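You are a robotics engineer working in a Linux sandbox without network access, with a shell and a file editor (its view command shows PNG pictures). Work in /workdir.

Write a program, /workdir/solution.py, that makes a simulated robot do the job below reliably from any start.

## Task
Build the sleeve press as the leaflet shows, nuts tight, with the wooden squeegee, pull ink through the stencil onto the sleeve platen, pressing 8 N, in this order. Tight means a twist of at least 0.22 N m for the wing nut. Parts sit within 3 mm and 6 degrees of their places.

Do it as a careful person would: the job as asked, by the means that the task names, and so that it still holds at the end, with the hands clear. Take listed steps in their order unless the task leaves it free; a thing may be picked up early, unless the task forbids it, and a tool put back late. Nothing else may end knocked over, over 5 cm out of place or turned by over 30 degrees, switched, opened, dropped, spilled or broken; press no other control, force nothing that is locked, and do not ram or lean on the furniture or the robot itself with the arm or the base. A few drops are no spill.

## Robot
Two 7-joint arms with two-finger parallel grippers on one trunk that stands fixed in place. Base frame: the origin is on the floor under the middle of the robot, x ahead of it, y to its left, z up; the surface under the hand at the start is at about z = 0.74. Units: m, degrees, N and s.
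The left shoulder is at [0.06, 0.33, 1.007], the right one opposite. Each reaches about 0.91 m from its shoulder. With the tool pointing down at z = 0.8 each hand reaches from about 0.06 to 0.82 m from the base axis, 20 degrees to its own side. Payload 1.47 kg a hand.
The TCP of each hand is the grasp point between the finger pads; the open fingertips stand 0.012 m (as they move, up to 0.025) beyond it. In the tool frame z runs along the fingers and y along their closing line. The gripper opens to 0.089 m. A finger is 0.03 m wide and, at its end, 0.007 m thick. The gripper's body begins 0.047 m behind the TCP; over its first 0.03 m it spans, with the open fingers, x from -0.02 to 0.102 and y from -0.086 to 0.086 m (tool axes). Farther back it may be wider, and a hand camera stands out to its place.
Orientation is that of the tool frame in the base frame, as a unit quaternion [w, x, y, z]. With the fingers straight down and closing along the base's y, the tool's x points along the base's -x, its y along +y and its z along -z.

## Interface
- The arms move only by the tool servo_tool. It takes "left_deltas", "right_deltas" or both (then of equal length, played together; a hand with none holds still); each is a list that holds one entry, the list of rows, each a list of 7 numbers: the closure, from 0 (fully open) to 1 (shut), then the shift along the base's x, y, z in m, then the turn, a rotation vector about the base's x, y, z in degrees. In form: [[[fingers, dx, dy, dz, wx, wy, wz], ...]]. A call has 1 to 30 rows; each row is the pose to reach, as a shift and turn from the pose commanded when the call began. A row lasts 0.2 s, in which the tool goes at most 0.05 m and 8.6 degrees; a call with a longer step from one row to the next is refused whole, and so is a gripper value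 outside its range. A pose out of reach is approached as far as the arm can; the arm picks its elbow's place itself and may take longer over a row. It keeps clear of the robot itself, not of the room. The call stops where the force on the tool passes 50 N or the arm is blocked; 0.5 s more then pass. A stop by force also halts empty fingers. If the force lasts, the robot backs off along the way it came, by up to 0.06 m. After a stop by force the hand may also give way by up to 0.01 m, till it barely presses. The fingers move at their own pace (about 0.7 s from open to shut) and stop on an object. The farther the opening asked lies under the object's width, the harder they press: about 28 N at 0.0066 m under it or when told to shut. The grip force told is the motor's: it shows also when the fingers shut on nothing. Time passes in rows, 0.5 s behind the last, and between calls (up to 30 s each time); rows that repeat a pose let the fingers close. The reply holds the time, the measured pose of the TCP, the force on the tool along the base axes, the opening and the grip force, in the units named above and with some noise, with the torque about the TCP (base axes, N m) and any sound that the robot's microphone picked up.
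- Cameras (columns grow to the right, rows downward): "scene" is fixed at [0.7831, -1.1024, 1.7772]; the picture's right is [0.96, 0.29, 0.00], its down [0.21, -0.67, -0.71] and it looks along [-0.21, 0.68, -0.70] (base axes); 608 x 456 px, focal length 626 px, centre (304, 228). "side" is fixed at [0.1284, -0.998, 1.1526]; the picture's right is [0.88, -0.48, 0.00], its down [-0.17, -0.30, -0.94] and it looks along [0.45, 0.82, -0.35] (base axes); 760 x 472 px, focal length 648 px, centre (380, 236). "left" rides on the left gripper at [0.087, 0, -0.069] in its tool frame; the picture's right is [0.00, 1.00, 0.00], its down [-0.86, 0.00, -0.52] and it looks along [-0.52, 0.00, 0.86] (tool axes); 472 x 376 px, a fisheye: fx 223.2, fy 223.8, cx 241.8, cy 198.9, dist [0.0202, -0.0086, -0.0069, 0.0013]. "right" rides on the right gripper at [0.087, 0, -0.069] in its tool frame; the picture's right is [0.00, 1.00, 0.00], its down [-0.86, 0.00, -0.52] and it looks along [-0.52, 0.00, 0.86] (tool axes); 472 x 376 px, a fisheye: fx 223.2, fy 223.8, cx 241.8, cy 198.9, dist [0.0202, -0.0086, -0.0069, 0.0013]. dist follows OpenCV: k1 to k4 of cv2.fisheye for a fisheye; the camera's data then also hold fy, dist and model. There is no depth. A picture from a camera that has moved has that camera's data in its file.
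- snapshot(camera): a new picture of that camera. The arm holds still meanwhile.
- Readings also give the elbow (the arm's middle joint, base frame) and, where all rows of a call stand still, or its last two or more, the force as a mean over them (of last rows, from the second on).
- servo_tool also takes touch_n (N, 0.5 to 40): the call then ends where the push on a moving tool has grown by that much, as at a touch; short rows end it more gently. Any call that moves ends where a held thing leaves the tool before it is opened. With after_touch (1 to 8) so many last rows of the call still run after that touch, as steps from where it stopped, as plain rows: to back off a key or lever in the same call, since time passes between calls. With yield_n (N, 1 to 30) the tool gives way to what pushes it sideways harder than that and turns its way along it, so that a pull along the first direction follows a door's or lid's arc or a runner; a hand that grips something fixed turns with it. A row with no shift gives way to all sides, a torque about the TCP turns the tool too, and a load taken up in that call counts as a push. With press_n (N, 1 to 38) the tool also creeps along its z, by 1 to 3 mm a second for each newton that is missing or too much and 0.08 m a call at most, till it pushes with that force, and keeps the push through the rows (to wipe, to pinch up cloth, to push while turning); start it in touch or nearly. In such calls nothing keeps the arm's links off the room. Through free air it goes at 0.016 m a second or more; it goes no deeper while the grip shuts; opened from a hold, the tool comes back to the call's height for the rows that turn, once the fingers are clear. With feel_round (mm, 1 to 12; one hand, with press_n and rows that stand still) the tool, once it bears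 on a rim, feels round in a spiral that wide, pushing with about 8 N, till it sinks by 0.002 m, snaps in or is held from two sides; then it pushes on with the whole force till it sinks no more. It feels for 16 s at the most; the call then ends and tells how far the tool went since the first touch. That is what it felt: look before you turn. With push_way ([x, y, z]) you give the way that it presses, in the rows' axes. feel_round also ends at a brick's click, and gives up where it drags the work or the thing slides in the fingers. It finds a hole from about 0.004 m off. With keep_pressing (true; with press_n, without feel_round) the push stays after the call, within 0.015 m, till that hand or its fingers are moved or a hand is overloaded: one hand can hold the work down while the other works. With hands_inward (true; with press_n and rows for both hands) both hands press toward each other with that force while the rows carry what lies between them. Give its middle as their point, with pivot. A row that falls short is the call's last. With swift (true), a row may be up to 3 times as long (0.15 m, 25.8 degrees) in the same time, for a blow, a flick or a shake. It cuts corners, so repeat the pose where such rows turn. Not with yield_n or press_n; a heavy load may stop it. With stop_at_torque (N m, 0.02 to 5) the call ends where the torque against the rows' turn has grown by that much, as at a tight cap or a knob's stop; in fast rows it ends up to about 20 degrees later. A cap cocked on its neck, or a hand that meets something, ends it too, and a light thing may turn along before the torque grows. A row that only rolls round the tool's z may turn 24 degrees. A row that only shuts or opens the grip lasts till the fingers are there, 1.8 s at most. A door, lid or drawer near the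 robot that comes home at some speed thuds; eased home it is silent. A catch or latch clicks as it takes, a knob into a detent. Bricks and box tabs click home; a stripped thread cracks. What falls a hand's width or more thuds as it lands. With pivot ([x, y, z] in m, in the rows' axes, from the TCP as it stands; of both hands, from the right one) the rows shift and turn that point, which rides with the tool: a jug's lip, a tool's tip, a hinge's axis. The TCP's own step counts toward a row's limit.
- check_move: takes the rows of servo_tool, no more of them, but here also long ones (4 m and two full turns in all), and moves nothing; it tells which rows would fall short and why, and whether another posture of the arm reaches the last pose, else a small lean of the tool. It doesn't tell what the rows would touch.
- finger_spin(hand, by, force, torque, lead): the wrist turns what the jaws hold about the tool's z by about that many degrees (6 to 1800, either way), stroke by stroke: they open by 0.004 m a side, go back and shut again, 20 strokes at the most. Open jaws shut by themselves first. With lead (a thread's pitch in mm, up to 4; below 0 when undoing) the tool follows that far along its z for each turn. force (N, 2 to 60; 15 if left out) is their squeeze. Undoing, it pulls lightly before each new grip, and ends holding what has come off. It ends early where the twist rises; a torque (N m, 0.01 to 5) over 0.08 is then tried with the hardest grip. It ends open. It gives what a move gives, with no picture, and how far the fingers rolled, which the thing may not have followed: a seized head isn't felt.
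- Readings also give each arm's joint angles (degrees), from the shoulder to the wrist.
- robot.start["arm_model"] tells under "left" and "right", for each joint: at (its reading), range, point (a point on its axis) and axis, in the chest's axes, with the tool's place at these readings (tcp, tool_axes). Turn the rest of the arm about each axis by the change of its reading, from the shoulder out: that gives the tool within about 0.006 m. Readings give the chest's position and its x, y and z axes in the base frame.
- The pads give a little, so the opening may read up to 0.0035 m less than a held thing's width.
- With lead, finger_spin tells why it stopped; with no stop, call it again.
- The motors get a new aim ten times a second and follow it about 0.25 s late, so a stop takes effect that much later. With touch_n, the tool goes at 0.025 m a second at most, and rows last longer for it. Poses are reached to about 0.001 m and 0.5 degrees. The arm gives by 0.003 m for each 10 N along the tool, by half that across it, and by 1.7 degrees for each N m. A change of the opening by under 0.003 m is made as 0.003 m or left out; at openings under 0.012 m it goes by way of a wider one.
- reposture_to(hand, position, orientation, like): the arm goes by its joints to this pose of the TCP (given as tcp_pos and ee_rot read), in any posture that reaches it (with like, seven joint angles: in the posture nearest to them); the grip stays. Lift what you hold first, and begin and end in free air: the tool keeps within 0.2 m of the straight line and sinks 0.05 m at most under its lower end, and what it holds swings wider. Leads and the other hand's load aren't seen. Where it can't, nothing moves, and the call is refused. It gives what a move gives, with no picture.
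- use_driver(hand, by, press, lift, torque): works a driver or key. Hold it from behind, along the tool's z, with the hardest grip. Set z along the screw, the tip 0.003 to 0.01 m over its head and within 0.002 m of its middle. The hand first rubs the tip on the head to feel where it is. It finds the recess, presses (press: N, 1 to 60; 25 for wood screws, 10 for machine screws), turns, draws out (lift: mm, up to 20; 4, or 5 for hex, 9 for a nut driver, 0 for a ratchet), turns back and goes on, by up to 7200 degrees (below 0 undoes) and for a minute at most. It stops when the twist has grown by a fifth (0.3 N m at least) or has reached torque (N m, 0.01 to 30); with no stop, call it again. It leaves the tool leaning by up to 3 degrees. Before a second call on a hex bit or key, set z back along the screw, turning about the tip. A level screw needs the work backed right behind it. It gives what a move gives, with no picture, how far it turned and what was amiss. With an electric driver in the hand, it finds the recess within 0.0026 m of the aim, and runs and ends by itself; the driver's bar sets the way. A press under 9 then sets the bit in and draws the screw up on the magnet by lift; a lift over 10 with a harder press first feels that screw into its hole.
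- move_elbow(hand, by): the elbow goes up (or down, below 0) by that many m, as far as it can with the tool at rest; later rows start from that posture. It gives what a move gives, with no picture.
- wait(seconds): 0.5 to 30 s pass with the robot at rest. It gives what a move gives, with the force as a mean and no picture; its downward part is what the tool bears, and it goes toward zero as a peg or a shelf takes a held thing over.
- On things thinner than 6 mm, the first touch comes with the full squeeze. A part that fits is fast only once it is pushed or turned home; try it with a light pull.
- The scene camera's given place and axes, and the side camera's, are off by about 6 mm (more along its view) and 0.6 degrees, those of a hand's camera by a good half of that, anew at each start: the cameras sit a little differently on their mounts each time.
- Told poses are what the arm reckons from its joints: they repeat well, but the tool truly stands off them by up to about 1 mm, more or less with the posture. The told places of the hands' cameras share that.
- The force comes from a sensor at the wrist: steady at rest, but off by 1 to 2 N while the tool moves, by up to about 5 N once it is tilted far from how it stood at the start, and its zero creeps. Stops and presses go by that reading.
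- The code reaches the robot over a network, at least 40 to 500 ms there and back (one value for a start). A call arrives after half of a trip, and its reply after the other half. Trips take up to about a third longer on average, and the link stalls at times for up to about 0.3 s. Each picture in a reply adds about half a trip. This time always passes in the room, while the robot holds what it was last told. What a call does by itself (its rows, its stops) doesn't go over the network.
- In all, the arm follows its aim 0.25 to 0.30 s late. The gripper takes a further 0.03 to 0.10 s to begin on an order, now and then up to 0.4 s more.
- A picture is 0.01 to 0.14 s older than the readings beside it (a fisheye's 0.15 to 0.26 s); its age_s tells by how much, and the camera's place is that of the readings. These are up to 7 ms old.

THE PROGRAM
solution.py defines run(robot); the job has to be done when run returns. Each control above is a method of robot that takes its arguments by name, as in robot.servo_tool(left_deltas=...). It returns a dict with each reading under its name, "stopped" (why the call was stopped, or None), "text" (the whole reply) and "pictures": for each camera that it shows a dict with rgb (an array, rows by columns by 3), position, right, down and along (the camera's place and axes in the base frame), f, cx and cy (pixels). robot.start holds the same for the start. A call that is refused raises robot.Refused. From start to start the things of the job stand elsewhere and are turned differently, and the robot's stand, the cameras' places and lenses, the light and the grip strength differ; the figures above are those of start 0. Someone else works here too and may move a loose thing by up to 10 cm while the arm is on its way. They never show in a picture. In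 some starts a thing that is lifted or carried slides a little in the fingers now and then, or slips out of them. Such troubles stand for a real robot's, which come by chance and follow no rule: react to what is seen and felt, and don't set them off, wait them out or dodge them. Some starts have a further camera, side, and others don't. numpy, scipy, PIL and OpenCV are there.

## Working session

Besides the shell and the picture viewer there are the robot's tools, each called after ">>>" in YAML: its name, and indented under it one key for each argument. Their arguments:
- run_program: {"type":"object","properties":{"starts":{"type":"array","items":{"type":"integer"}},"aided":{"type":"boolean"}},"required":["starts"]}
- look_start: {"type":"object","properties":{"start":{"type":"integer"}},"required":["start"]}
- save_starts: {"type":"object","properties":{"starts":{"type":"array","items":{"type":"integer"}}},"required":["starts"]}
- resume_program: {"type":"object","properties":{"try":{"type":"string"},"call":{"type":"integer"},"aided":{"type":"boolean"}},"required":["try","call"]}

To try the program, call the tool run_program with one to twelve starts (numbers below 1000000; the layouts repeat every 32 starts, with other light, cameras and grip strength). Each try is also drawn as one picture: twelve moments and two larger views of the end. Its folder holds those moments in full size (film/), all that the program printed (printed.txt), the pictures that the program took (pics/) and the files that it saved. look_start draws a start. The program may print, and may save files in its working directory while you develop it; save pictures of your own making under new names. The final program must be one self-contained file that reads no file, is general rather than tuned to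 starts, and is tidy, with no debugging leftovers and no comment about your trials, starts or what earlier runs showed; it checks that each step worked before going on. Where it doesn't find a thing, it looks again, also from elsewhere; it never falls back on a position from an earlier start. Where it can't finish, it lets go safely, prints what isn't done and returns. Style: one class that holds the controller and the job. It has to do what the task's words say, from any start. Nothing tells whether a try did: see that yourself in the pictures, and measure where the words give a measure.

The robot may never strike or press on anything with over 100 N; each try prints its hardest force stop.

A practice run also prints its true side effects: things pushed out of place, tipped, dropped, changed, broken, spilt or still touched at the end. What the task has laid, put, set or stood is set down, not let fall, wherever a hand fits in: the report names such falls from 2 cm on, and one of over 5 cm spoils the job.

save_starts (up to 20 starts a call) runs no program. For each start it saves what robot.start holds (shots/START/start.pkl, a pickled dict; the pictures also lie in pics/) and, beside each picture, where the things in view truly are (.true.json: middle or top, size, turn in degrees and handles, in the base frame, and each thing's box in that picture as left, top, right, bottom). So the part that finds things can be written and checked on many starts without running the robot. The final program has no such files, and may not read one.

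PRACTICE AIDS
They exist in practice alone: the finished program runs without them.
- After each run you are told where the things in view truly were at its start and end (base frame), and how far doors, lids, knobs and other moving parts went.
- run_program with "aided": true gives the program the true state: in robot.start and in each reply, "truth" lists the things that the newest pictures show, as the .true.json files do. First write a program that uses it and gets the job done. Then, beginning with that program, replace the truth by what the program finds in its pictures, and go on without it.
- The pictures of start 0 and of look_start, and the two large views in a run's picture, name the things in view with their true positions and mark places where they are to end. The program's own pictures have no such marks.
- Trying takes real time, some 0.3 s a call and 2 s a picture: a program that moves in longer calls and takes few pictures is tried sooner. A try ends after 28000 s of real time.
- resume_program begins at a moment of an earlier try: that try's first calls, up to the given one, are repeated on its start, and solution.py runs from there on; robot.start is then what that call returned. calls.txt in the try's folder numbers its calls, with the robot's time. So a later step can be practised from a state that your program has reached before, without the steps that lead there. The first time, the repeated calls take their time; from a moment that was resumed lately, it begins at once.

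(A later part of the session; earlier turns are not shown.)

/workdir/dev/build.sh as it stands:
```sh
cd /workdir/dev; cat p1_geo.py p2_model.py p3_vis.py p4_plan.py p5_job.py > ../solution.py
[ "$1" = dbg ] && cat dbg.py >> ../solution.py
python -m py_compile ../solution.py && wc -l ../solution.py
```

```bash
cd /workdir && cat dev/p5_job.py | sed -n 1,380p
```

```text
# ---------------------------------------------------------------- the job

SIDE = {'left': 1, 'right': -1}
STIFFNESS, ATTEMPTS = 6.7, 16
USUAL_POSTURE = [-13, -35, -10, 129, -6, 85, 24]
PRINT_FORCE, SQUEEGEE_WEIGHT = 8, 0.7
STROKE_START, STROKE_END, STENCIL_LEVEL = 64, -74, 32.5
TIGHT_TORQUE, NUT_SEAT, RACK_DEPTH = 0.4, 33, 19
LOOSE, PLACED, FAST, FITTED = range(4)

# The leaflet's steps: the part, its places in the press frame, its turns there, how far over its place it meets the
# tip of its post and how far over it it may come to rest.
LEAFLET = [
    ('spacer', [(x, y, 0) for x, y in STUDS], range(0, 360, 30), 44, 2.5),
    ('rail', [(105, 0, 18)], (90, 270), 26, 3),
    ('washer', [(x, y, 30) for x, y in STUDS], range(0, 360, 30), 14, 7),
    ('nut', [(x, y, 40) for x, y in STUDS], range(0, 360, 30), 4, 1.5),
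    ('fork', [(105, 0, 30)], (90, 270), 9, 6.5),
    ('riser', [(-5, 0, 0)], (0, 180), 26, 2.5),
    ('platen', [(-5, 0, 17)], (0, 180), 9, 2.5),
    ('pad', [(x, y, 0) for x, y in PEGS], range(0, 360, 30), 12, 9),
    ('screen', [(-5, 0, 30)], (0,), 13, 4.5),
]
# How many of each part there are, in the order in which they are easiest to make out.
STOCK = dict(screen=1, rail=1, platen=1, squeegee=1, riser=1, pad=2, fork=1, spacer=2, washer=2, nut=2)
# How the fingers come down on a part to fasten it: (their opening, the height of their tips, turns of the hand).
FASTENINGS = {'nut': (47, 13.5, (0, 180)), 'fork': (31, 23, (90, 270)), 'pad': (12, 30, range(0, 360, 30))}


class PressBuilder:
    """Controls the robot and does the job. A step that doesn't work out raises RuntimeError and is tried afresh."""

    def __init__(self, robot):
        self.robot = robot
        self.state = dict(robot.start)
        chest = frame(np.array(self.state['chest position']) * 1000, np.transpose(self.state['chest axes']))
        self.shoulder = {hand: apply(chest, np.array(self.state['arm_model'][hand]['point'][0]) * 1000)
                         for hand in SIDE}
        self.opening = dict.fromkeys(SIDE, OPEN)
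        self.mount = dict.fromkeys(SIDE, np.eye(4))
        self.hand = 'right'
        self.base = frame((520, 0, 770))
        self.stand = frame((500, 0, TABLE_LEVEL))
        self.parts, self.sought_in_vain = [], []
        self.latest = self.load = self.blank = None
        self.setbacks = 0
        self.random = np.random.default_rng(0)

    def whim(self):
        """A random amount that grows with the setbacks, so that a step isn't tried the same way each time."""
        return min(self.setbacks, 3) * self.random.random()

    # ------------------------------------------------------------ readings of the working hand

    def reading(self, name):
        return np.array(self.state[f'{self.hand}_{name}'], float)

    def tool(self):
        turn = Rotation.from_quat(np.roll(self.reading('ee_rot'), -1))
        return frame(self.reading('tcp_pos') * 1000, turn.as_matrix())

    def roll(self):
        """How far the wrist is rolled from the middle of its range, counted like a twist."""
        return SIDE[self.hand] * self.reading('joint angles')[6]

    def holds(self, width):
        return max(width - 5, 1.2) < self.reading('width') * 1000 < width + 2.5

    # ------------------------------------------------------------ motion

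    def rows(self, poses):
        start = self.tool()
        return [[1 - self.opening[self.hand] / OPEN, *(pose[:3, 3] - start[:3, 3]) / 1000,
                 *rotvec(pose[:3, :3] @ start[:3, :3].T)] for pose in poses]

    def follow(self, poses, shift=45, turn=8.2, **options):
        """Moves through the poses. Returns True if a stop that the options ask for cut it short."""
        poses = [unstretched(self.shoulder[self.hand], pose) for pose in poses]
        for _ in range(12):
            poses = spaced([self.tool(), *poses], shift, turn)
            self.state.update(self.robot.servo_tool(**{f'{self.hand}_deltas': [self.rows(poses[:30])]}, **options))
            stopped = self.state['stopped']
            if self.latest and self.latest.name in FASTENINGS and re.search('snap|click', self.state['text']):
                self.latest.stage = FAST
            if stopped and 'left the tool' in stopped and not self.load:
                away = [norm((inv(self.tool()) @ pose - np.eye(4)) * [50, 50, 50, 1]) for pose in poses[:30]]
                poses = poses[np.argmin(away):]
            elif stopped and 'asked' not in stopped:
                raise RuntimeError(stopped)
            elif stopped or len(poses) <= 30:
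                return bool(stopped)
            else:
                poses = poses[30:]
        raise RuntimeError('the arm makes no headway')

    def step(self, by, **options):
        return self.follow([shifted(self.tool(), by)], **options)

    def spin(self, start, by, pace, **options):
        """Rolls the tool from a pose about that pose's own axis; positive is anticlockwise from above."""
        return self.follow([start @ frame(turn=-UP * by * k / 3) for k in (1, 2, 3)], turn=pace, **options)

    def grip(self, opening):
        self.opening[self.hand] = max(opening, 0)
        self.follow([self.tool()] * 2)

    def bulk(self, tool):
        """Points of the hand and its load at a tool pose, in the press frame."""
        points = gripper_points(20, 20) + ((self.load.points,) if self.load else ())
        return apply(inv(self.base) @ tool, np.vstack(points))

    def hover(self, tool):
        """The pose lifted to where the hand and its load pass over all parts."""
        return shifted(tool, UP * max(0, SAFE_LEVEL - self.bulk(tool)[:, 2].min()))

    def meets_stand(self, tool):
        points = self.bulk(tool)
        return np.any(points[:, 2] < stand_level(self.stand, points, 20))

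    def drawn_back(self, tool, by):
        """The pose moved toward the robot; along the load if that points away from the robot."""
        way = unit(tool[:3, 0] * [1, 1, 0]) if self.load else self.base[:3, 0]
        share = way @ self.base[:3, 0]
        return shifted(tool, -by * (way * np.sign(share) if abs(share) > 0.6 else self.base[:3, 0]))

    def rise(self):
        start = self.tool()
        height = self.hover(start)[2, 3] - start[2, 3]
        if height > 3:
            self.follow([shifted(start, UP * min(h, height)) for h in (3, 8, 16, 30, height)])

    def travel(self, target, settle=0):
        """Goes up and across to above a pose, round the leaflet's stand."""
        self.rise()
        start, end = self.tool(), self.hover(target)
        for back in range(0, 300, 30):
            first, last = self.drawn_back(start, back), self.drawn_back(end, back * self.meets_stand(end))
            path = [self.hover(pose) for pose in route(self.shoulder[self.hand], first, self.roll(), last)]
            if not any(self.meets_stand(pose) for pose in path):
                break
        self.follow([first] * (2 if back else 0) + path + [end] * (settle + bool(back)))

    def descend(self, target, gentle=6, touch=3):
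        """Goes straight down to a pose, slowly at last, unless it touches something. Returns the height left."""
        def left():
            return self.tool()[2, 3] - target[2, 3]

        for level, shift, force in ((gentle, 45, touch + 2), (0, 1.01, touch)):
            if left() > level + 0.2 and self.follow([shifted(target, UP * level)], shift, touch_n=force):
                if left() > level + 3:
                    break
        return left()

    def go_over(self, target):
        """Comes to rest exactly above a pose."""
        self.travel(target)
        above = unstretched(self.shoulder[self.hand], self.hover(target))
        if norm(self.tool()[:3, 3] - above[:3, 3]) > 6 or norm(rotvec(self.tool()[:3, :3] @ above[:3, :3].T)) > 3:
            raise RuntimeError('the hand does not get there')

    def reaches(self, *targets):
        """Asks the robot whether the hand gets down to each of the poses in turn."""
        poses, roll, start = [], self.roll(), self.tool()
        for target in targets:
            path = route(self.shoulder[self.hand], start, roll, target)
            path = [self.hover(pose) for pose in path[::-6][::-1]] + [target, self.hover(target)]
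            poses += [unstretched(self.shoulder[self.hand], pose) for pose in path]
            start, roll = target, winding(self.shoulder[self.hand], target)
        try:
            return 'short' not in self.robot.check_move(**{f'{self.hand}_deltas': [self.rows(poses[:30])]})['text']
        except self.robot.Refused:
            return False

    def parked(self):
        side = SIDE[self.hand]
        return frame(self.shoulder[self.hand] + [270, side * 140, 75], tool_turn(side * 45))

    def park(self):
        self.travel(self.parked())

    def untangle(self):
        """Brings an arm that has wound round at the shoulder, or locked its elbow, back to its usual posture."""
        joints = self.reading('joint angles')
        if max(abs(joints[0]), abs(joints[2])) > 150 or joints[3] < 25:
            self.park()
            pose = self.parked()
            turn = np.roll(Rotation.from_matrix(pose[:3, :3]).as_quat(), 1)
            self.state.update(self.robot.reposture_to(hand=self.hand, position=(pose[:3, 3] / 1000).tolist(),
                                                      orientation=turn.tolist(), like=USUAL_POSTURE))

    def use(self, hand):
        if hand != self.hand:
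            self.park()
            self.hand = hand

    # ------------------------------------------------------------ looking

    def look(self):
        """A view from the working hand, without its own fingers and their load."""
        reply = self.robot.snapshot(camera=self.hand)
        self.state.update(reply)
        view, tool = make_view(reply['pictures'][self.hand], self.mount[self.hand]), self.tool()
        fingers, rest = gripper_boxes(*[self.reading('width') * 1000] * 2)
        own = [lattice(ranges, 12) for ranges in fingers + rest[:5]] + ([self.load.points] if self.load else [])
        for points in own:
            paint(view.usable, project(view, apply(tool, points)), 0, 4)
        return view

    def look_from(self, tool):
        options = [self.drawn_back(self.hover(tool), back) for back in range(0, 300, 15)]
        self.travel(next((pose for pose in options if not self.meets_stand(pose)), options[-1]), settle=2)
        return self.look()

    def look_down(self, camera, azimuth):
        """A view with the camera at a place, or as near to it as the arm gets."""
        turn = tool_turn(azimuth)
        return self.look_from(frame(within_reach(self.shoulder[self.hand], camera - turn @ CAMERA), turn))

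    def sight(self, tool):
        """Two views from either side of the way down to a pose."""
        above = self.hover(tool)
        return [self.look_from(shifted(above, tool[:3, 1] * [1, 1, 0] * side)) for side in (35, -35)]

    def things(self, without=None):
        return [(SHAPES[part.name], part.pose) for part in self.parts if part is not without and part.pose is not None]

    def sight_base(self, views, reaches=(5, 4, 3, 2), guess=None):
        """Updates the base's pose, which a push may have changed."""
        others = self.things(self.load and self.load.part)
        base, support = max((refine(BASE, start, views, (3, 3, 0.01, 0.01, 0.01, 1), reaches, others)
                             for start in (self.base, guess) if start is not None), key=lambda fit: fit[1])
        if support > 0.3:
            for part in self.parts:
                if part.stage > LOOSE:
                    part.pose = base @ inv(self.base) @ part.pose
            self.base = base

    def side_views(self, offset):
        side = SIDE[self.hand]
        return [self.look_down(apply(self.base, [offset, side * y, 230]), side * 90) for y in (480, 330, 180)]

    def touch_base(self):
        """Feels the height of the base's top."""
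        self.opening[self.hand] = 0
        for place in ((-20, 75), (20, 60), (-60, 90)):
            spot = apply(self.base, [place[0], SIDE[self.hand] * place[1], fingertip(0) - 8])
            target = frame(spot, tool_turn(bearing(spot - self.shoulder[self.hand])))
            self.go_over(target)
            if 1 < self.descend(target, 15, 2) < 15:
                level = self.tool()[2, 3] - fingertip(0)
                self.rise()
                self.opening[self.hand] = OPEN
                return level
        raise RuntimeError('the base is not where it seemed to be')

    def get_bearings(self):
        """Finds the press, calibrates both hand cameras on it and finds the parts."""
        views = []
        for self.hand, side in SIDE.items():
            inward = -30 * side * (1 + self.whim())
            views.append(self.look_down(self.shoulder[self.hand] + [410, inward, 95], 90 * side))
            self.park()
        self.base, views = find_base(views, self.base[2, 3]), []
        self.stand = frame((290, 0, TABLE_LEVEL))
        for hand in ('right', 'left'):
            self.use(hand)
            own = self.side_views(-20 * self.whim())
            middle = within_reach(self.shoulder[hand], apply(self.base, [0, 0, 130]), 610)
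            self.travel(frame(middle, self.tool()[:3, :3]))
            for roll in SIDE[hand] * np.array([135, 45, -45, -135]):
                self.spin(self.tool(), roll - self.roll(), 23)
                self.follow([self.tool()] * 2)
                own.append(self.look())
            mount, self.base, _ = calibrate(own, find_base(own[3:], self.base[2, 3]), np.eye(4), 3,
                                            (14, 12, 10, 8, 5, 4, 3, 2))
            self.base[2, 3] = self.touch_base()
            self.mount[hand], self.base, support = calibrate(own, self.base, mount, 0.01, (4, 3, 2, 2))
            if support < 0.4:
                raise RuntimeError('the press is not made out')
            views += own
        self.stand = find_stand(views, self.base)
        self.parts = [SimpleNamespace(name=name, pose=None, stage=LOOSE, sure=False, stuck=0, home=None)
                      for name, count in STOCK.items() for _ in range(count)]
        self.take_stock(views)

    def misses_at(self, place):
        """How often a close look has failed to show a part at about this place."""
        return sum(norm((place - other)[:2]) < 45 for other in self.sought_in_vain)

    def take_stock(self, views):
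        """Finds all loose parts in views of the whole work place."""
        loose = [part for part in self.parts if part.stage == LOOSE]
        for part in loose:
            part.pose = None
        for name in STOCK:
            sought = [part for part in loose if part.name == name]
            fits = locate(name, views, self.base, self.things()) if sought else []
            fits.sort(key=lambda fit: 0.2 * self.misses_at(fit.centre) - fit.merit)
            for part, fit in zip(sought, (fit for fit in fits if fit.agreement > 0.4 and fit.merit > 0.9)):
                part.pose, part.sure = fit.pose, fit.merit > 1.3 and tilt_of(fit.pose) < 1 and len(RESTS[name]) == 1

    def survey(self):
        """Looks over the whole work place again, from other places than before."""
        views, offset = [], self.random.uniform(-90, 40)
        for hand in sorted(SIDE, key=lambda hand: hand != self.hand):
            self.use(hand)
            self.opening[hand] = OPEN
            views += self.side_views(offset) + [self.look_down(apply(self.base, [offset, 0, 230]), SIDE[hand] * -45)]
        self.sight_base(views, (8, 6, 4, 3, 2), find_base(views, self.base[2, 3]))
        self.take_stock(views)
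        self.latest = None

    def close_look(self, part, centre):
        """Looks for a part from close by round a place. Returns the poses that fit, with their merits."""
        shape = SHAPES[part.name]
        self.use(min(SIDE, key=lambda hand: norm(centre - self.shoulder[hand]) - 40 * (hand == self.hand)))
        self.opening[self.hand] = OPEN
        azimuth = bearing(centre - self.shoulder[self.hand]) + self.random.uniform(-20, 20)
        over = np.append(centre[:2], self.base[2, 3] + 150 + 0.6 * shape.radius)
        views = [self.look_down(over + rot([0, 0, azimuth]) @ [x, y, 0], azimuth)
                 for x, y in ((0, 60), (65 + 0.3 * shape.radius, 0), (0, -60))]
        fits = [(fit.merit - norm(fit.centre - centre) / 500, fit.pose)
                for fit in locate(part.name, views, self.base, self.things(part), centre, 130)
                if fit.agreement > 0.35 and fit.merit > (0.8 if norm(fit.centre - centre) < 15 else 1)]
        if part.stage == PLACED:
            pose, support = refine(shape, part.pose, views, (3, 3, 5, 8, 8, 15), (6, 4, 3, 2, 2, 1.5),
                                   [(BASE, self.base), *self.things(part)])
            fits += [(0.8 + support, pose)] * bool(support > 0.35)
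        return sorted(fits, key=lambda fit: -fit[0])

    def inspect(self, part):
        """Takes a close look for a part round the place where it was last known."""
        shape = SHAPES[part.name]
        centre = apply(part.pose, shape.centre)
        fits = self.close_look(part, centre)
        if not fits:
            part.pose, part.stage = None, LOOSE
            self.sought_in_vain.append(centre)
            raise RuntimeError('it is not where it was')
        part.pose = fits[0][1]
        part.sure = norm(apply(part.pose, shape.centre) - centre) < 45

    def comb(self, part):
        """Looks closely at one patch of the work place after another until a missing part shows."""
        patches = apply(self.base, box((-125, 60), range(-450, 451, 150), [0]) + self.random.uniform(-30, 30, 3))
        for centre in sorted(patches, key=lambda patch: norm(patch - self.tool()[:3, 3])):
            if fits := self.close_look(part, centre):
                part.pose, part.sure = fits[0][1], False
                return
        raise RuntimeError('it is not to be seen')

    def find(self, name):
        """A part of this name that is still to be fitted, with its pose freshly known."""
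        def known():
            return [part for part in sought if part.pose is not None]

        def effort(part):
            way = norm(part.pose[:3, 3] - self.tool()[:3, 3]) + 1000 * (tilt_of(part.pose) > 35) + 600 * self.whim()
            return part.stage == LOOSE, part.stuck, part is not self.latest, way

        sought = [part for part in self.parts if part.name == name and part.stage < FAST]
        if not known():
            self.survey()
        if not known():
            self.comb(sought[0])
        self.latest = min(known(), key=effort)
        for _ in range(2):
            if not self.latest.sure:
                self.inspect(self.latest)
        return self.latest

    # ------------------------------------------------------------ handling

    def plan(self, part, goals):
        """The best way within reach to bring a part to a goal or, failing that, to a better place to start from."""
        ground = height_maps(self.base, self.stand, self.things(part))
        options = list(grasps(part.name, part.pose, ground))
        fitter = min(SIDE, key=lambda hand: min(norm(goal[:3, 3] - self.shoulder[hand]) for goal in goals))
```

```bash
cd /workdir && cat dev/p5_job.py | sed -n 380,750p; cat dev/dbg.py
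```

```text
        fitter = min(SIDE, key=lambda hand: min(norm(goal[:3, 3] - self.shoulder[hand]) for goal in goals))
        spots = [spot for spot in free_spots(part.name, ground) if norm((spot - part.pose[:3, 3])[:2]) > 25
                 and 260 < norm((spot - self.shoulder[fitter])[:2]) < 660 and not self.misses_at(spot)]
        spots.sort(key=lambda spot: 2 * norm(spot - part.pose[:3, 3]) + norm(spot - goals[0][:3, 3]) + 60 * self.whim())
        plans = []
        for hand, shoulder in self.shoulder.items():
            own = [SimpleNamespace(**{**vars(grasp), 'hand': hand, 'cost': grasp.cost + self.whim()
                                      + strain(shoulder, grasp.tool, self.base) + 0.3 * (hand != self.hand)})
                   for grasp in options]
            own = sorted((grasp for grasp in own if grasp.cost < np.inf), key=lambda grasp: grasp.cost)
            if tilt_of(part.pose) < 35:
                plans += sorted(fittings(shoulder, part.name, own[:150], goals, ground), key=lambda plan: plan.cost)[:8]
            plans += islice(stagings(shoulder, part.name, own, spots, ground), 8)
        for plan in sorted(plans, key=lambda plan: plan.cost + 8 * (plan.goal is None)):
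            self.use(plan.grasp.hand)
            if self.reaches(plan.grasp.tool, plan.place):
                part.stuck = 0
                return plan
        part.stuck += 1
        if part.stuck > 1:
            self.nudge(part, ground)
        raise RuntimeError('there is no room for the fingers')

    def nudge(self, part, ground):
        """Pushes a part that the fingers can't get round to where they can."""
        part.sure = False
        self.use(min(SIDE, key=lambda hand: norm(part.pose[:3, 3] - self.shoulder[hand])))
        strokes = sorted(nudges(part.name, part.pose, ground), key=lambda stroke: stroke.cost + 0.1 * self.whim()
                         + 0.1 * strain(self.shoulder[self.hand], stroke.start, self.base))
        for stroke in strokes[:8]:
            if self.reaches(stroke.start):
                self.opening[self.hand] = 0
                self.go_over(stroke.start)
                if self.descend(stroke.start) < 1:
                    self.step(stroke.way, shift=4, touch_n=8)
                return

    def take_up(self, part, grasp, origin):
        """Notes the hand's load and the tool pose that puts it back."""
        self.load = SimpleNamespace(part=part, grasp=grasp, origin=origin,
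                                    points=apply(inv(grasp.in_part), SHAPES[part.name].points))

    def pick(self, part, grasp):
        shape = SHAPES[part.name]
        part.sure = False
        self.opening[self.hand] = OPEN
        views, others = self.sight(grasp.tool), [(BASE, self.base), *self.things(part)]
        pose, support = refine(shape, part.pose, views, (2, 2, 1.5, 0.1, 0.1, 4), others=others)
        change = apply(pose, shape.centre) - apply(part.pose, shape.centre)
        if support < 0.3 or norm(change) > 3.5:
            raise RuntimeError('it is not where it was')
        part.pose = shifted(pose, -UP * change[2])
        target = part.pose @ grasp.in_part
        self.opening[self.hand] = opening_for(grasp.width)
        self.go_over(target)
        left = self.descend(shifted(target, UP * -3), 9) - 3 if grasp.grounded else self.descend(target)
        if left > 1.5:
            raise RuntimeError('something is in the way of the fingers')
        if grasp.grounded:
            self.step(UP * (0.1 + max(0, fingertip(grasp.width) - fingertip(self.opening[self.hand]))))
        self.grip(grasp.width - 10)
        if not self.holds(grasp.width):
            self.grip(opening_for(grasp.width))
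            raise RuntimeError('the grip missed')
        part.home = part.pose if part.home is None else part.home
        aside = unit(target[:3, 0] * [1, 1, 0])
        grasp.in_part = inv(part.pose) @ shifted(target, aside * (aside @ (self.tool() - target)[:3, 3]))
        self.take_up(part, grasp, self.tool())
        if part.stage == PLACED and part.name in FASTENINGS and self.step(UP * 6, shift=1, touch_n=4):
            part.stage = FAST
            raise RuntimeError('it is fast already')
        part.stage = LOOSE
        self.rise()
        if not self.holds(grasp.width):
            raise RuntimeError('it slipped out of the fingers')

    def release(self):
        part, grasp = self.load.part, self.load.grasp
        part.pose, self.load = self.tool() @ inv(grasp.in_part), None
        self.grip(opening_for(grasp.width))

    def set_down(self, place):
        self.go_over(place)
        if self.descend(shifted(place, UP * -5), 10) > 11:
            raise RuntimeError('something is in the way')
        self.release()
        self.rise()

    def fetch(self, name, goals):
        """Picks up a part and carries it to above one of the goals, which are poses in the press frame.

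        A part that lies on its side or can't be taken straight there is first set down elsewhere. Returns the
        tool pose that puts the part at its goal.
        """
        hides_base = name == 'screen'
        for _ in range(5):
            part = self.find(name)
            plan = self.plan(part, [self.base @ goal for goal in goals])
            if plan.goal is None:
                self.pick(part, plan.grasp)
                self.set_down(plan.place)
                continue
            goal = inv(self.base) @ plan.goal
            if hides_base:
                self.sight_base(self.sight(plan.place))
            self.pick(part, plan.grasp)
            if not hides_base:
                self.sight_base(self.sight(plan.place))
            return self.base @ goal @ plan.grasp.in_part
        raise RuntimeError('it does not come to stand where it can be taken')

    def put_back(self):
        if self.load and self.load.part.stage == LOOSE and self.holds(self.load.grasp.width):
            self.travel(self.load.origin)
            self.descend(shifted(self.load.origin, UP * -3), 9)

    def let_go(self):
        if self.load:
            self.release()
        elif self.reading('grip_force') > 5 and self.reading('width') > 0.0012:
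            self.grip(min(self.reading('width') * 1000 + 10, OPEN))

    def attempt(self, name, action, *arguments):
        """Tells whether an action goes through without a setback."""
        try:
            action(*arguments)
            return True
        except (RuntimeError, self.robot.Refused) as setback:
            print(f'{name}: {setback}')
            return False

    def persist(self, name, action, *arguments):
        """Tells whether a step gets done. After a setback the hand gets clear and the step starts afresh."""
        for self.setbacks in range(ATTEMPTS):
            if self.setbacks % 4 == 3 and self.parts:
                self.attempt('looking round', self.survey)
            if self.attempt(name, action, *arguments):
                return True
            for move in (self.put_back, self.let_go, self.rise, self.untangle):
                self.attempt('getting clear', move)
        return False

    # ------------------------------------------------------------ the steps

    def sink(self, level, free):
        """Goes slowly on down to a height while it makes headway, giving way to what pushes the hand sideways."""
        for _ in range(6):
            start = self.tool()[2, 3]
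            push = (self.reading('contact_force') - free) * [1, 1, 0]
            if norm(push) > 1.5:
                self.step(push / STIFFNESS)
            if not self.step(UP * (level - self.tool()[2, 3]), shift=1.2, touch_n=4) or start - self.tool()[2, 3] < 0.4:
                break
        return self.tool()[2, 3]

    def feel_round(self, middle, radius, depth):
        """Bears lightly on what holds the part up while the hand spirals outward, until it drops where it fits.

        Tells whether it found the part held from the side.
        """
        level = self.tool()[2, 3]
        sway = min(3, 50 * radius / SHAPES[self.load.part.name].radius)
        centre, phase = (middle @ inv(self.load.grasp.in_part))[:3, 3], self.random.uniform(0, 360)
        shares = np.sqrt(np.linspace(0, 1, max(24, int(5 * radius ** 2))))
        spiral = [shifted(turned_about(middle, centre, UP * sway * share * np.sin(0.9 * k)),
                          rot(UP * (phase + 360 * share * max(2, radius / 0.7))) @ [radius * share, 0, 0])
                  for k, share in enumerate(shares)]
        self.step(UP * -depth)
        while spiral and self.tool()[2, 3] > level - 0.9:
            piece, spiral = [shifted(pose, UP * (self.tool() - pose)[2, 3]) for pose in spiral[:12]], spiral[12:]
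            if self.follow(piece, shift=1.6, touch_n=8):
                return True
        return False

    def insert(self, place, entry, rest):
        """Lowers the held part over its posts to its seat, feeling for the way wherever it catches.

        A part that stops a little short but is held from the side is seated, too: it has slid in the fingers.
        """
        clear = entry + 5 + 0.05 * SHAPES[self.load.part.name].radius
        self.go_over(place)
        if self.descend(shifted(place, UP * (clear + 1)), 0) > 2:
            raise RuntimeError('something is in the way')
        self.follow([shifted(place, UP * clear)])
        free, caught, tries = self.reading('contact_force'), self.hover(place), []
        while (gap := self.sink(place[2, 3] - 2.5, free) - place[2, 3]) > rest and self.load.part.stage < FAST:
            if self.tool()[2, 3] < caught[2, 3] - 2.5:
                caught, tries = self.tool(), []
            if sum(tries) > 1 and gap < rest + 3.5:
                break
            if len(tries) == 4:
                raise RuntimeError('it does not go down')
            more = 0.4 * len(tries)
            tries.append(self.feel_round(caught, (1.3 + more) * (1.6 if gap > entry - 2.5 else 1), 1.8 + more))
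        if not self.holds(self.load.grasp.width):
            raise RuntimeError('it slipped out of the fingers')

    def come_over(self, part):
        """Brings the better placed hand over a part to fasten it, leaning no more than its reach calls for.

        Returns the tool pose with the fingers down on the part.
        """
        def pose(turn, lean):
            axes = rot(self.base[:3, 1] * -lean) @ tool_turn(bearing(part.pose[:3, 0]) + turn)
            return frame(part.pose[:3, 3] + UP * (height + 4) - axes[:, 2] * (fingertip(opening) - 4), axes)

        def effort(way):
            hand, turn, lean = way
            return strain(self.shoulder[hand], pose(turn, lean), self.base) + lean / 1.5 + 3 * (hand != self.hand)

        opening, height, turns = FASTENINGS[part.name]
        self.rise()
        hand, *way = min(product(SIDE, turns, range(0, 16, 2)), key=effort)
        if hand != self.hand:
            self.use(hand)
            self.opening[hand] = OPEN
            self.sight_base(self.sight(pose(*way)))
        self.opening[hand] = opening
        self.go_over(pose(*way))
        return pose(*way)

    def click(self, part):
        """Presses a part home from above until it clicks."""
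        target = self.come_over(part)
        free = self.reading('contact_force')
        self.descend(shifted(target, UP * -2), 14)
        for _ in range(30):
            push = self.reading('contact_force') - free
            if part.stage == FAST or push[2] > 41 or self.tool()[2, 3] < target[2, 3] - 8:
                break
            self.step([*push[:2] / STIFFNESS, -1.5 if push[2] < 35 else -0.8])
        if part.stage < FAST:
            raise RuntimeError('it does not click home')

    def tighten(self, free):
        """Turns a seated nut on in small steps. Tells whether the twist gets high enough."""
        for _ in range(20):
            torque = self.reading('moment')[2] - free
            if torque > TIGHT_TORQUE:
                print(f'wing nut tightened with {torque:.2f} N m')
                return True
            if self.roll() < -150:
                break
            self.spin(self.tool(), -np.clip((TIGHT_TORQUE - torque) * 28, 1.8, 8), 5)
        return False

    def screw_down(self, part):
        """Runs a wing nut down its stud, half a turn at a time between the open fingers, and tightens it."""
        def centred():
            tool = self.tool()
            return frame([*home[:2, 3], tool[2, 3]], swing(tool[:3, 2], home[:3, 2]) @ tool[:3, :3])

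        home, gaps = self.come_over(part), []
        seat, last = self.base[2, 3] + NUT_SEAT, twist_of(home[:3, :3]) - self.roll() - 95
        self.descend(home)
        while len(gaps) < 6 or gaps[-6] - 1 > gaps[-1] > -4:
            part.stage = FAST if len(gaps) > 3 else part.stage
            self.grip(9)
            self.descend(shifted(centred(), UP * -5), 5)
            gaps.append(apply(self.tool(), UP * fingertip(9))[2] - 10 - seat)
            free = self.reading('moment')[2]
            ahead = wrap(last - twist_of(self.tool()[:3, :3]) + 90) - 90
            self.step(UP * 1.5)
            stopped = ahead < 0 and self.spin(centred(), ahead, 20 if gaps[-1] > 2.5 else 11, stop_at_torque=0.15)
            tight = stopped and gaps[-1] < 3 and self.tighten(free)
            part.pose = frame([*part.pose[:2, 3], seat + max(gaps[-1], 0)], UP * (twist_of(self.tool()[:3, :3]) + 11))
            self.grip(47)
            if tight:
                return
            self.spin(centred(), 191 if self.roll() < -45 else 11, 23)
        part.stage = PLACED
        raise RuntimeError('the nut does not run down')

    def confirm(self, part):
        """Looks whether a part sits where it was put; once more, and from elsewhere, if it doesn't seem to."""
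        shape = SHAPES[part.name]
        self.rise()
        self.opening[self.hand] = OPEN
        views = self.sight(self.tool())
        self.sight_base(views)
        goal = part.pose
        pose, support = refine(shape, goal, views, (2, 2, 3, 3, 3, 3), others=[(BASE, self.base), *self.things(part)])
        if support < 0.33 or not coincide(shape, pose, goal):
            self.inspect(part)
            if not coincide(shape, part.pose, goal):
                raise RuntimeError('it does not sit in its place')
            part.pose = goal

    def place(self, name, goals, entry, rest):
        """Puts a part down at one of the goals and returns it."""
        place = self.fetch(name, goals)
        part, goal = self.load.part, place @ inv(self.load.grasp.in_part)
        self.insert(place, entry, rest)
        part.stage = max(part.stage, PLACED)
        self.release()
        part.pose = shifted(goal, (part.pose - goal)[:3, 3] * [1, 1, 0] * (name in FASTENINGS))
        return part

    def fit(self, name, places, turns, entry, rest):
        """Fits one more part of this name."""
        own = [part for part in self.parts if part.name == name]
        taken = [apply(inv(self.base), part.pose[:3, 3]) for part in own if part.stage == FITTED]
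        goals = [frame(place, UP * turn) for place in places for turn in turns
                 if all(norm(spot - place) > 30 for spot in taken)]
        part = next((part for part in own if part.stage == FAST), None) or self.place(name, goals, entry, rest)
        if name == 'nut':
            self.screw_down(part)
        elif name not in FASTENINGS:
            self.confirm(part)
        elif part.stage < FAST:
            self.click(part)
        part.stage = FITTED
        self.rise()

    def look_at_stencil(self):
        self.rise()
        self.follow([self.tool()] * 3)
        return stencil_patch(self.look(), next(part.pose for part in self.parts if part.name == 'screen'))

    def pull(self):
        """Pulls the squeegee over the whole stencil and looks whether the ink has gone through."""
        place = self.fetch('squeegee', [frame((STROKE_START, 0, STENCIL_LEVEL), UP * turn) for turn in (90, 270)])
        self.go_over(place)
        self.blank = self.look_at_stencil() if self.blank is None else self.blank
        self.follow([self.tool()] * 6)
        free = self.reading('contact_force')[2]
        self.descend(shifted(place, UP * -5), 26)
        press = dict(press_n=PRINT_FORCE + SQUEEGEE_WEIGHT + free, push_way=[0, 0, -1], keep_pressing=True)
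        self.follow([self.tool()] * 15, **press)
        slid, grasp = (self.tool() - place)[2, 3], self.load.grasp
        if not -6 < slid < 22:
            raise RuntimeError('the blade does not meet the stencil')
        grasp.in_part = shifted(grasp.in_part, UP * slid)
        self.take_up(self.load.part, grasp, shifted(self.load.origin, UP * slid))
        self.step(self.base[:3, 0] * (STROKE_END - STROKE_START), shift=4.7, **press)
        force = self.reading('contact_force')[2] - free
        share = inked_share(self.blank, self.look_at_stencil())
        print(f'stroke pulled with {force:.1f} N; {share:.0%} of the print shows')
        if share < 0.8:
            raise RuntimeError('the print is not whole')

    def put_away(self):
        """Stands the squeegee back where it was first taken from."""
        if self.load:
            self.insert(self.load.origin, RACK_DEPTH, 4)
            self.release()
            self.rise()
        part = self.find('squeegee')
        offset = inv(part.home) @ part.pose
        if norm(offset[:3, 3]) > 15 or tilt_of(offset) > 10 or abs(wrap(bearing(offset[:3, 0]), 180)) > 15:
            goals = [inv(self.base) @ part.home @ frame(turn=UP * turn) for turn in (0, 180)]
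            self.confirm(self.place('squeegee', goals, RACK_DEPTH, 4))

    def work(self):
        steps = [('finding the press', self.get_bearings)]
        steps += [(f'fitting a {step[0]}', self.fit, *step) for step in LEAFLET for _ in step[1]]
        steps += [('printing', self.pull), ('putting the squeegee back', self.put_away)]
        while steps and self.persist(*steps[0]):
            steps.pop(0)
        self.attempt('getting clear', self.park)
        print(f'Not done: {", ".join(step[0] for step in steps)}.' if steps else 'Done.')


def run(robot):
    PressBuilder(robot).work()


# ---- development wrapper (not part of the final program)
import pickle as _pickle, time as _time, traceback as _tb, resource as _res
_LOG = open('log.pkl', 'wb'); _TR = open('trace.txt', 'w'); _S = SimpleNamespace(n=0, pics=0, depth=0, job=None, truth=[], capped=False)
def _note(*a):
    print('%6.1f #%d %s' % (_S.job.state['time'] if _S.job else 0, _S.n, ' ' * _S.depth), *a, file=_TR, flush=True)
class _Robot:
    def __init__(s, r): s._r = r; s.start = r.start; s.Refused = r.Refused
    def __getattr__(s, m):
        def call(**k):
            _S.n += 1
            if _S.job and _S.job.state['time'] > _CAP and not _S.capped: _S.capped = True; raise KeyError('cap')
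            try: r = getattr(s._r, m)(**k)
            except s._r.Refused as e: _note('REFUSED', m, str(e)[:200]); raise
            if m == 'snapshot': _S.pics += 1; _S.truth = r.get('truth') or []
            if m == 'check_move' and 'short' in r['text']: _note('check', r['text'][:150])
            _pickle.dump(dict(n=_S.n, m=m, k=k, pic=_S.pics, r={a: b for a, b in r.items() if a != 'pictures'}), _LOG); _LOG.flush()
            return r
        return call
def _fmt(x):
    j = _S.job
    if isinstance(x, np.ndarray) and x.shape == (4, 4):
        p = x if j.base is None else inv(j.base) @ x
        return '<%.1f %.1f %.1f|%.0f>' % (*p[:3, 3], min(tilt_of(p), 180 - tilt_of(p)))
    if isinstance(x, SimpleNamespace):
        if hasattr(x, 'name'): return x.name + (_fmt(x.pose) + ' t%.0f' % tilt_of(x.pose) if x.pose is not None else '?')
        if hasattr(x, 'place'): return 'plan(%s %s>%s c%.1f)' % (_fmt(x.grasp), 'fit' if x.goal is not None else 'stage', _fmt(x.place), x.cost)
        if hasattr(x, 'in_part'): return 'grasp(%s w%d l%d g%d)' % (x.hand, x.width, x.lean, x.grounded)
        return 'ns'
    if isinstance(x, (float, np.floating)): return '%.1f' % x
    if isinstance(x, (list, tuple, range)): return '[%d]' % len(x)
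    return '' if callable(x) else str(x)
def _trace(name, quiet=False):
    f = getattr(PressBuilder, name)
    def g(self, *a, **k):
        if not quiet: _note(name, *map(_fmt, a))
        _S.depth += 1; t = _time.process_time()
        try: r = f(self, *a, **k)
        except Exception as e:
            _S.depth -= 1; _note('!!', name, str(e)[:120]); raise
        _S.depth -= 1
        if quiet or name in ('plan', 'find', 'inspect', 'click', 'come_over', 'tighten'):
            _note('=', name, *(map(_fmt, a) if quiet or name == 'inspect' else ()), '->', _fmt(r), 'F', self.reading('contact_force'), 'M%.2f' % self.reading('moment')[2], 'w%.1f' % (self.reading('width') * 1e3), _fmt(self.tool()) if quiet else 'cpu%.1f' % (_time.process_time() - t))
        _pickle.dump(dict(n=_S.n, m='after', k=name, pic=_S.pics, base=self.base, mount=dict(self.mount), hand=self.hand, parts=[dict(vars(p)) for p in self.parts], load=self.load and (self.load.part.name, self.load.grasp.in_part)), _LOG)
        return r
    setattr(PressBuilder, name, g)
for _n in 'get_bearings survey inspect find plan nudge pick set_down untangle insert click come_over screw_down tighten pull put_away take_stock confirm'.split():
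    if hasattr(PressBuilder, _n): _trace(_n)
for _n in 'descend grip spin touch_base sight_base sink feel_round'.split(): _trace(_n, True)
_refine = refine
def refine(shape, pose, views, *a, **k):
    import sys
    r = _refine(shape, pose, views, *a, **k); who = sys._getframe(1).f_code.co_name
    if who != 'locate':
        c = apply(r[0], shape.centre); t = min(_S.truth, key=lambda t: norm(np.array(t['centre']) * 1e3 - c), default=None)
        _note('refine', who, 'moved', (c - apply(pose, shape.centre)).round(1), 'turn', rotvec(r[0][:3, :3] @ pose[:3, :3].T).round(1), 'sup %.2f' % r[1], t and ('vs %s %s t%s' % (t['name'], (c - np.array(t['centre']) * 1e3).round(1), t.get('tilt'))))
    return r
_locate = locate
def locate(name, *a, **k):
    r = _locate(name, *a, **k)
    _note('locate', name, ['%s %.2f+%.2f' % (_fmt(f.pose), f.agreement, f.support) for f in r[:3]])
    return r
import os as _os
_START = int(_os.getcwd().rsplit('start', 1)[1]); _CAP = 1e9
exec(open('/workdir/dev/variant.py').read())
def run(robot):
    _S.job = PressBuilder(_Robot(robot))
    try: _S.job.work()
    except KeyError as e: _note(_tb.format_exc()); print('stopped', e)
    except Exception: _note(_tb.format_exc()); print(_tb.format_exc()[-600:])
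    print('t=%.0f calls=%d pics=%d cpu=%.0f mem=%d' % (_S.job.state['time'], _S.n, _S.pics, _time.process_time(), _res.getrusage(0).ru_maxrss / 1e3))
```

```bash
cd /workdir && cp dev/variant.py dev/variant_029.txt && echo 'ATTEMPTS = 9; _CAP = 2800' > dev/variant.py && bash dev/build.sh dbg && awk 'length>120{print FILENAME": "FNR}' dev/p*.py; df -h /workdir | tail -1; free -m
```

```text
1780 ../solution.py
/dev/vda        252G  5.4G   76G   7% /
               total        used        free      shared  buff/cache   available
Mem:            3984         277        3773          13         117        3707
Swap:              0           0           0
```

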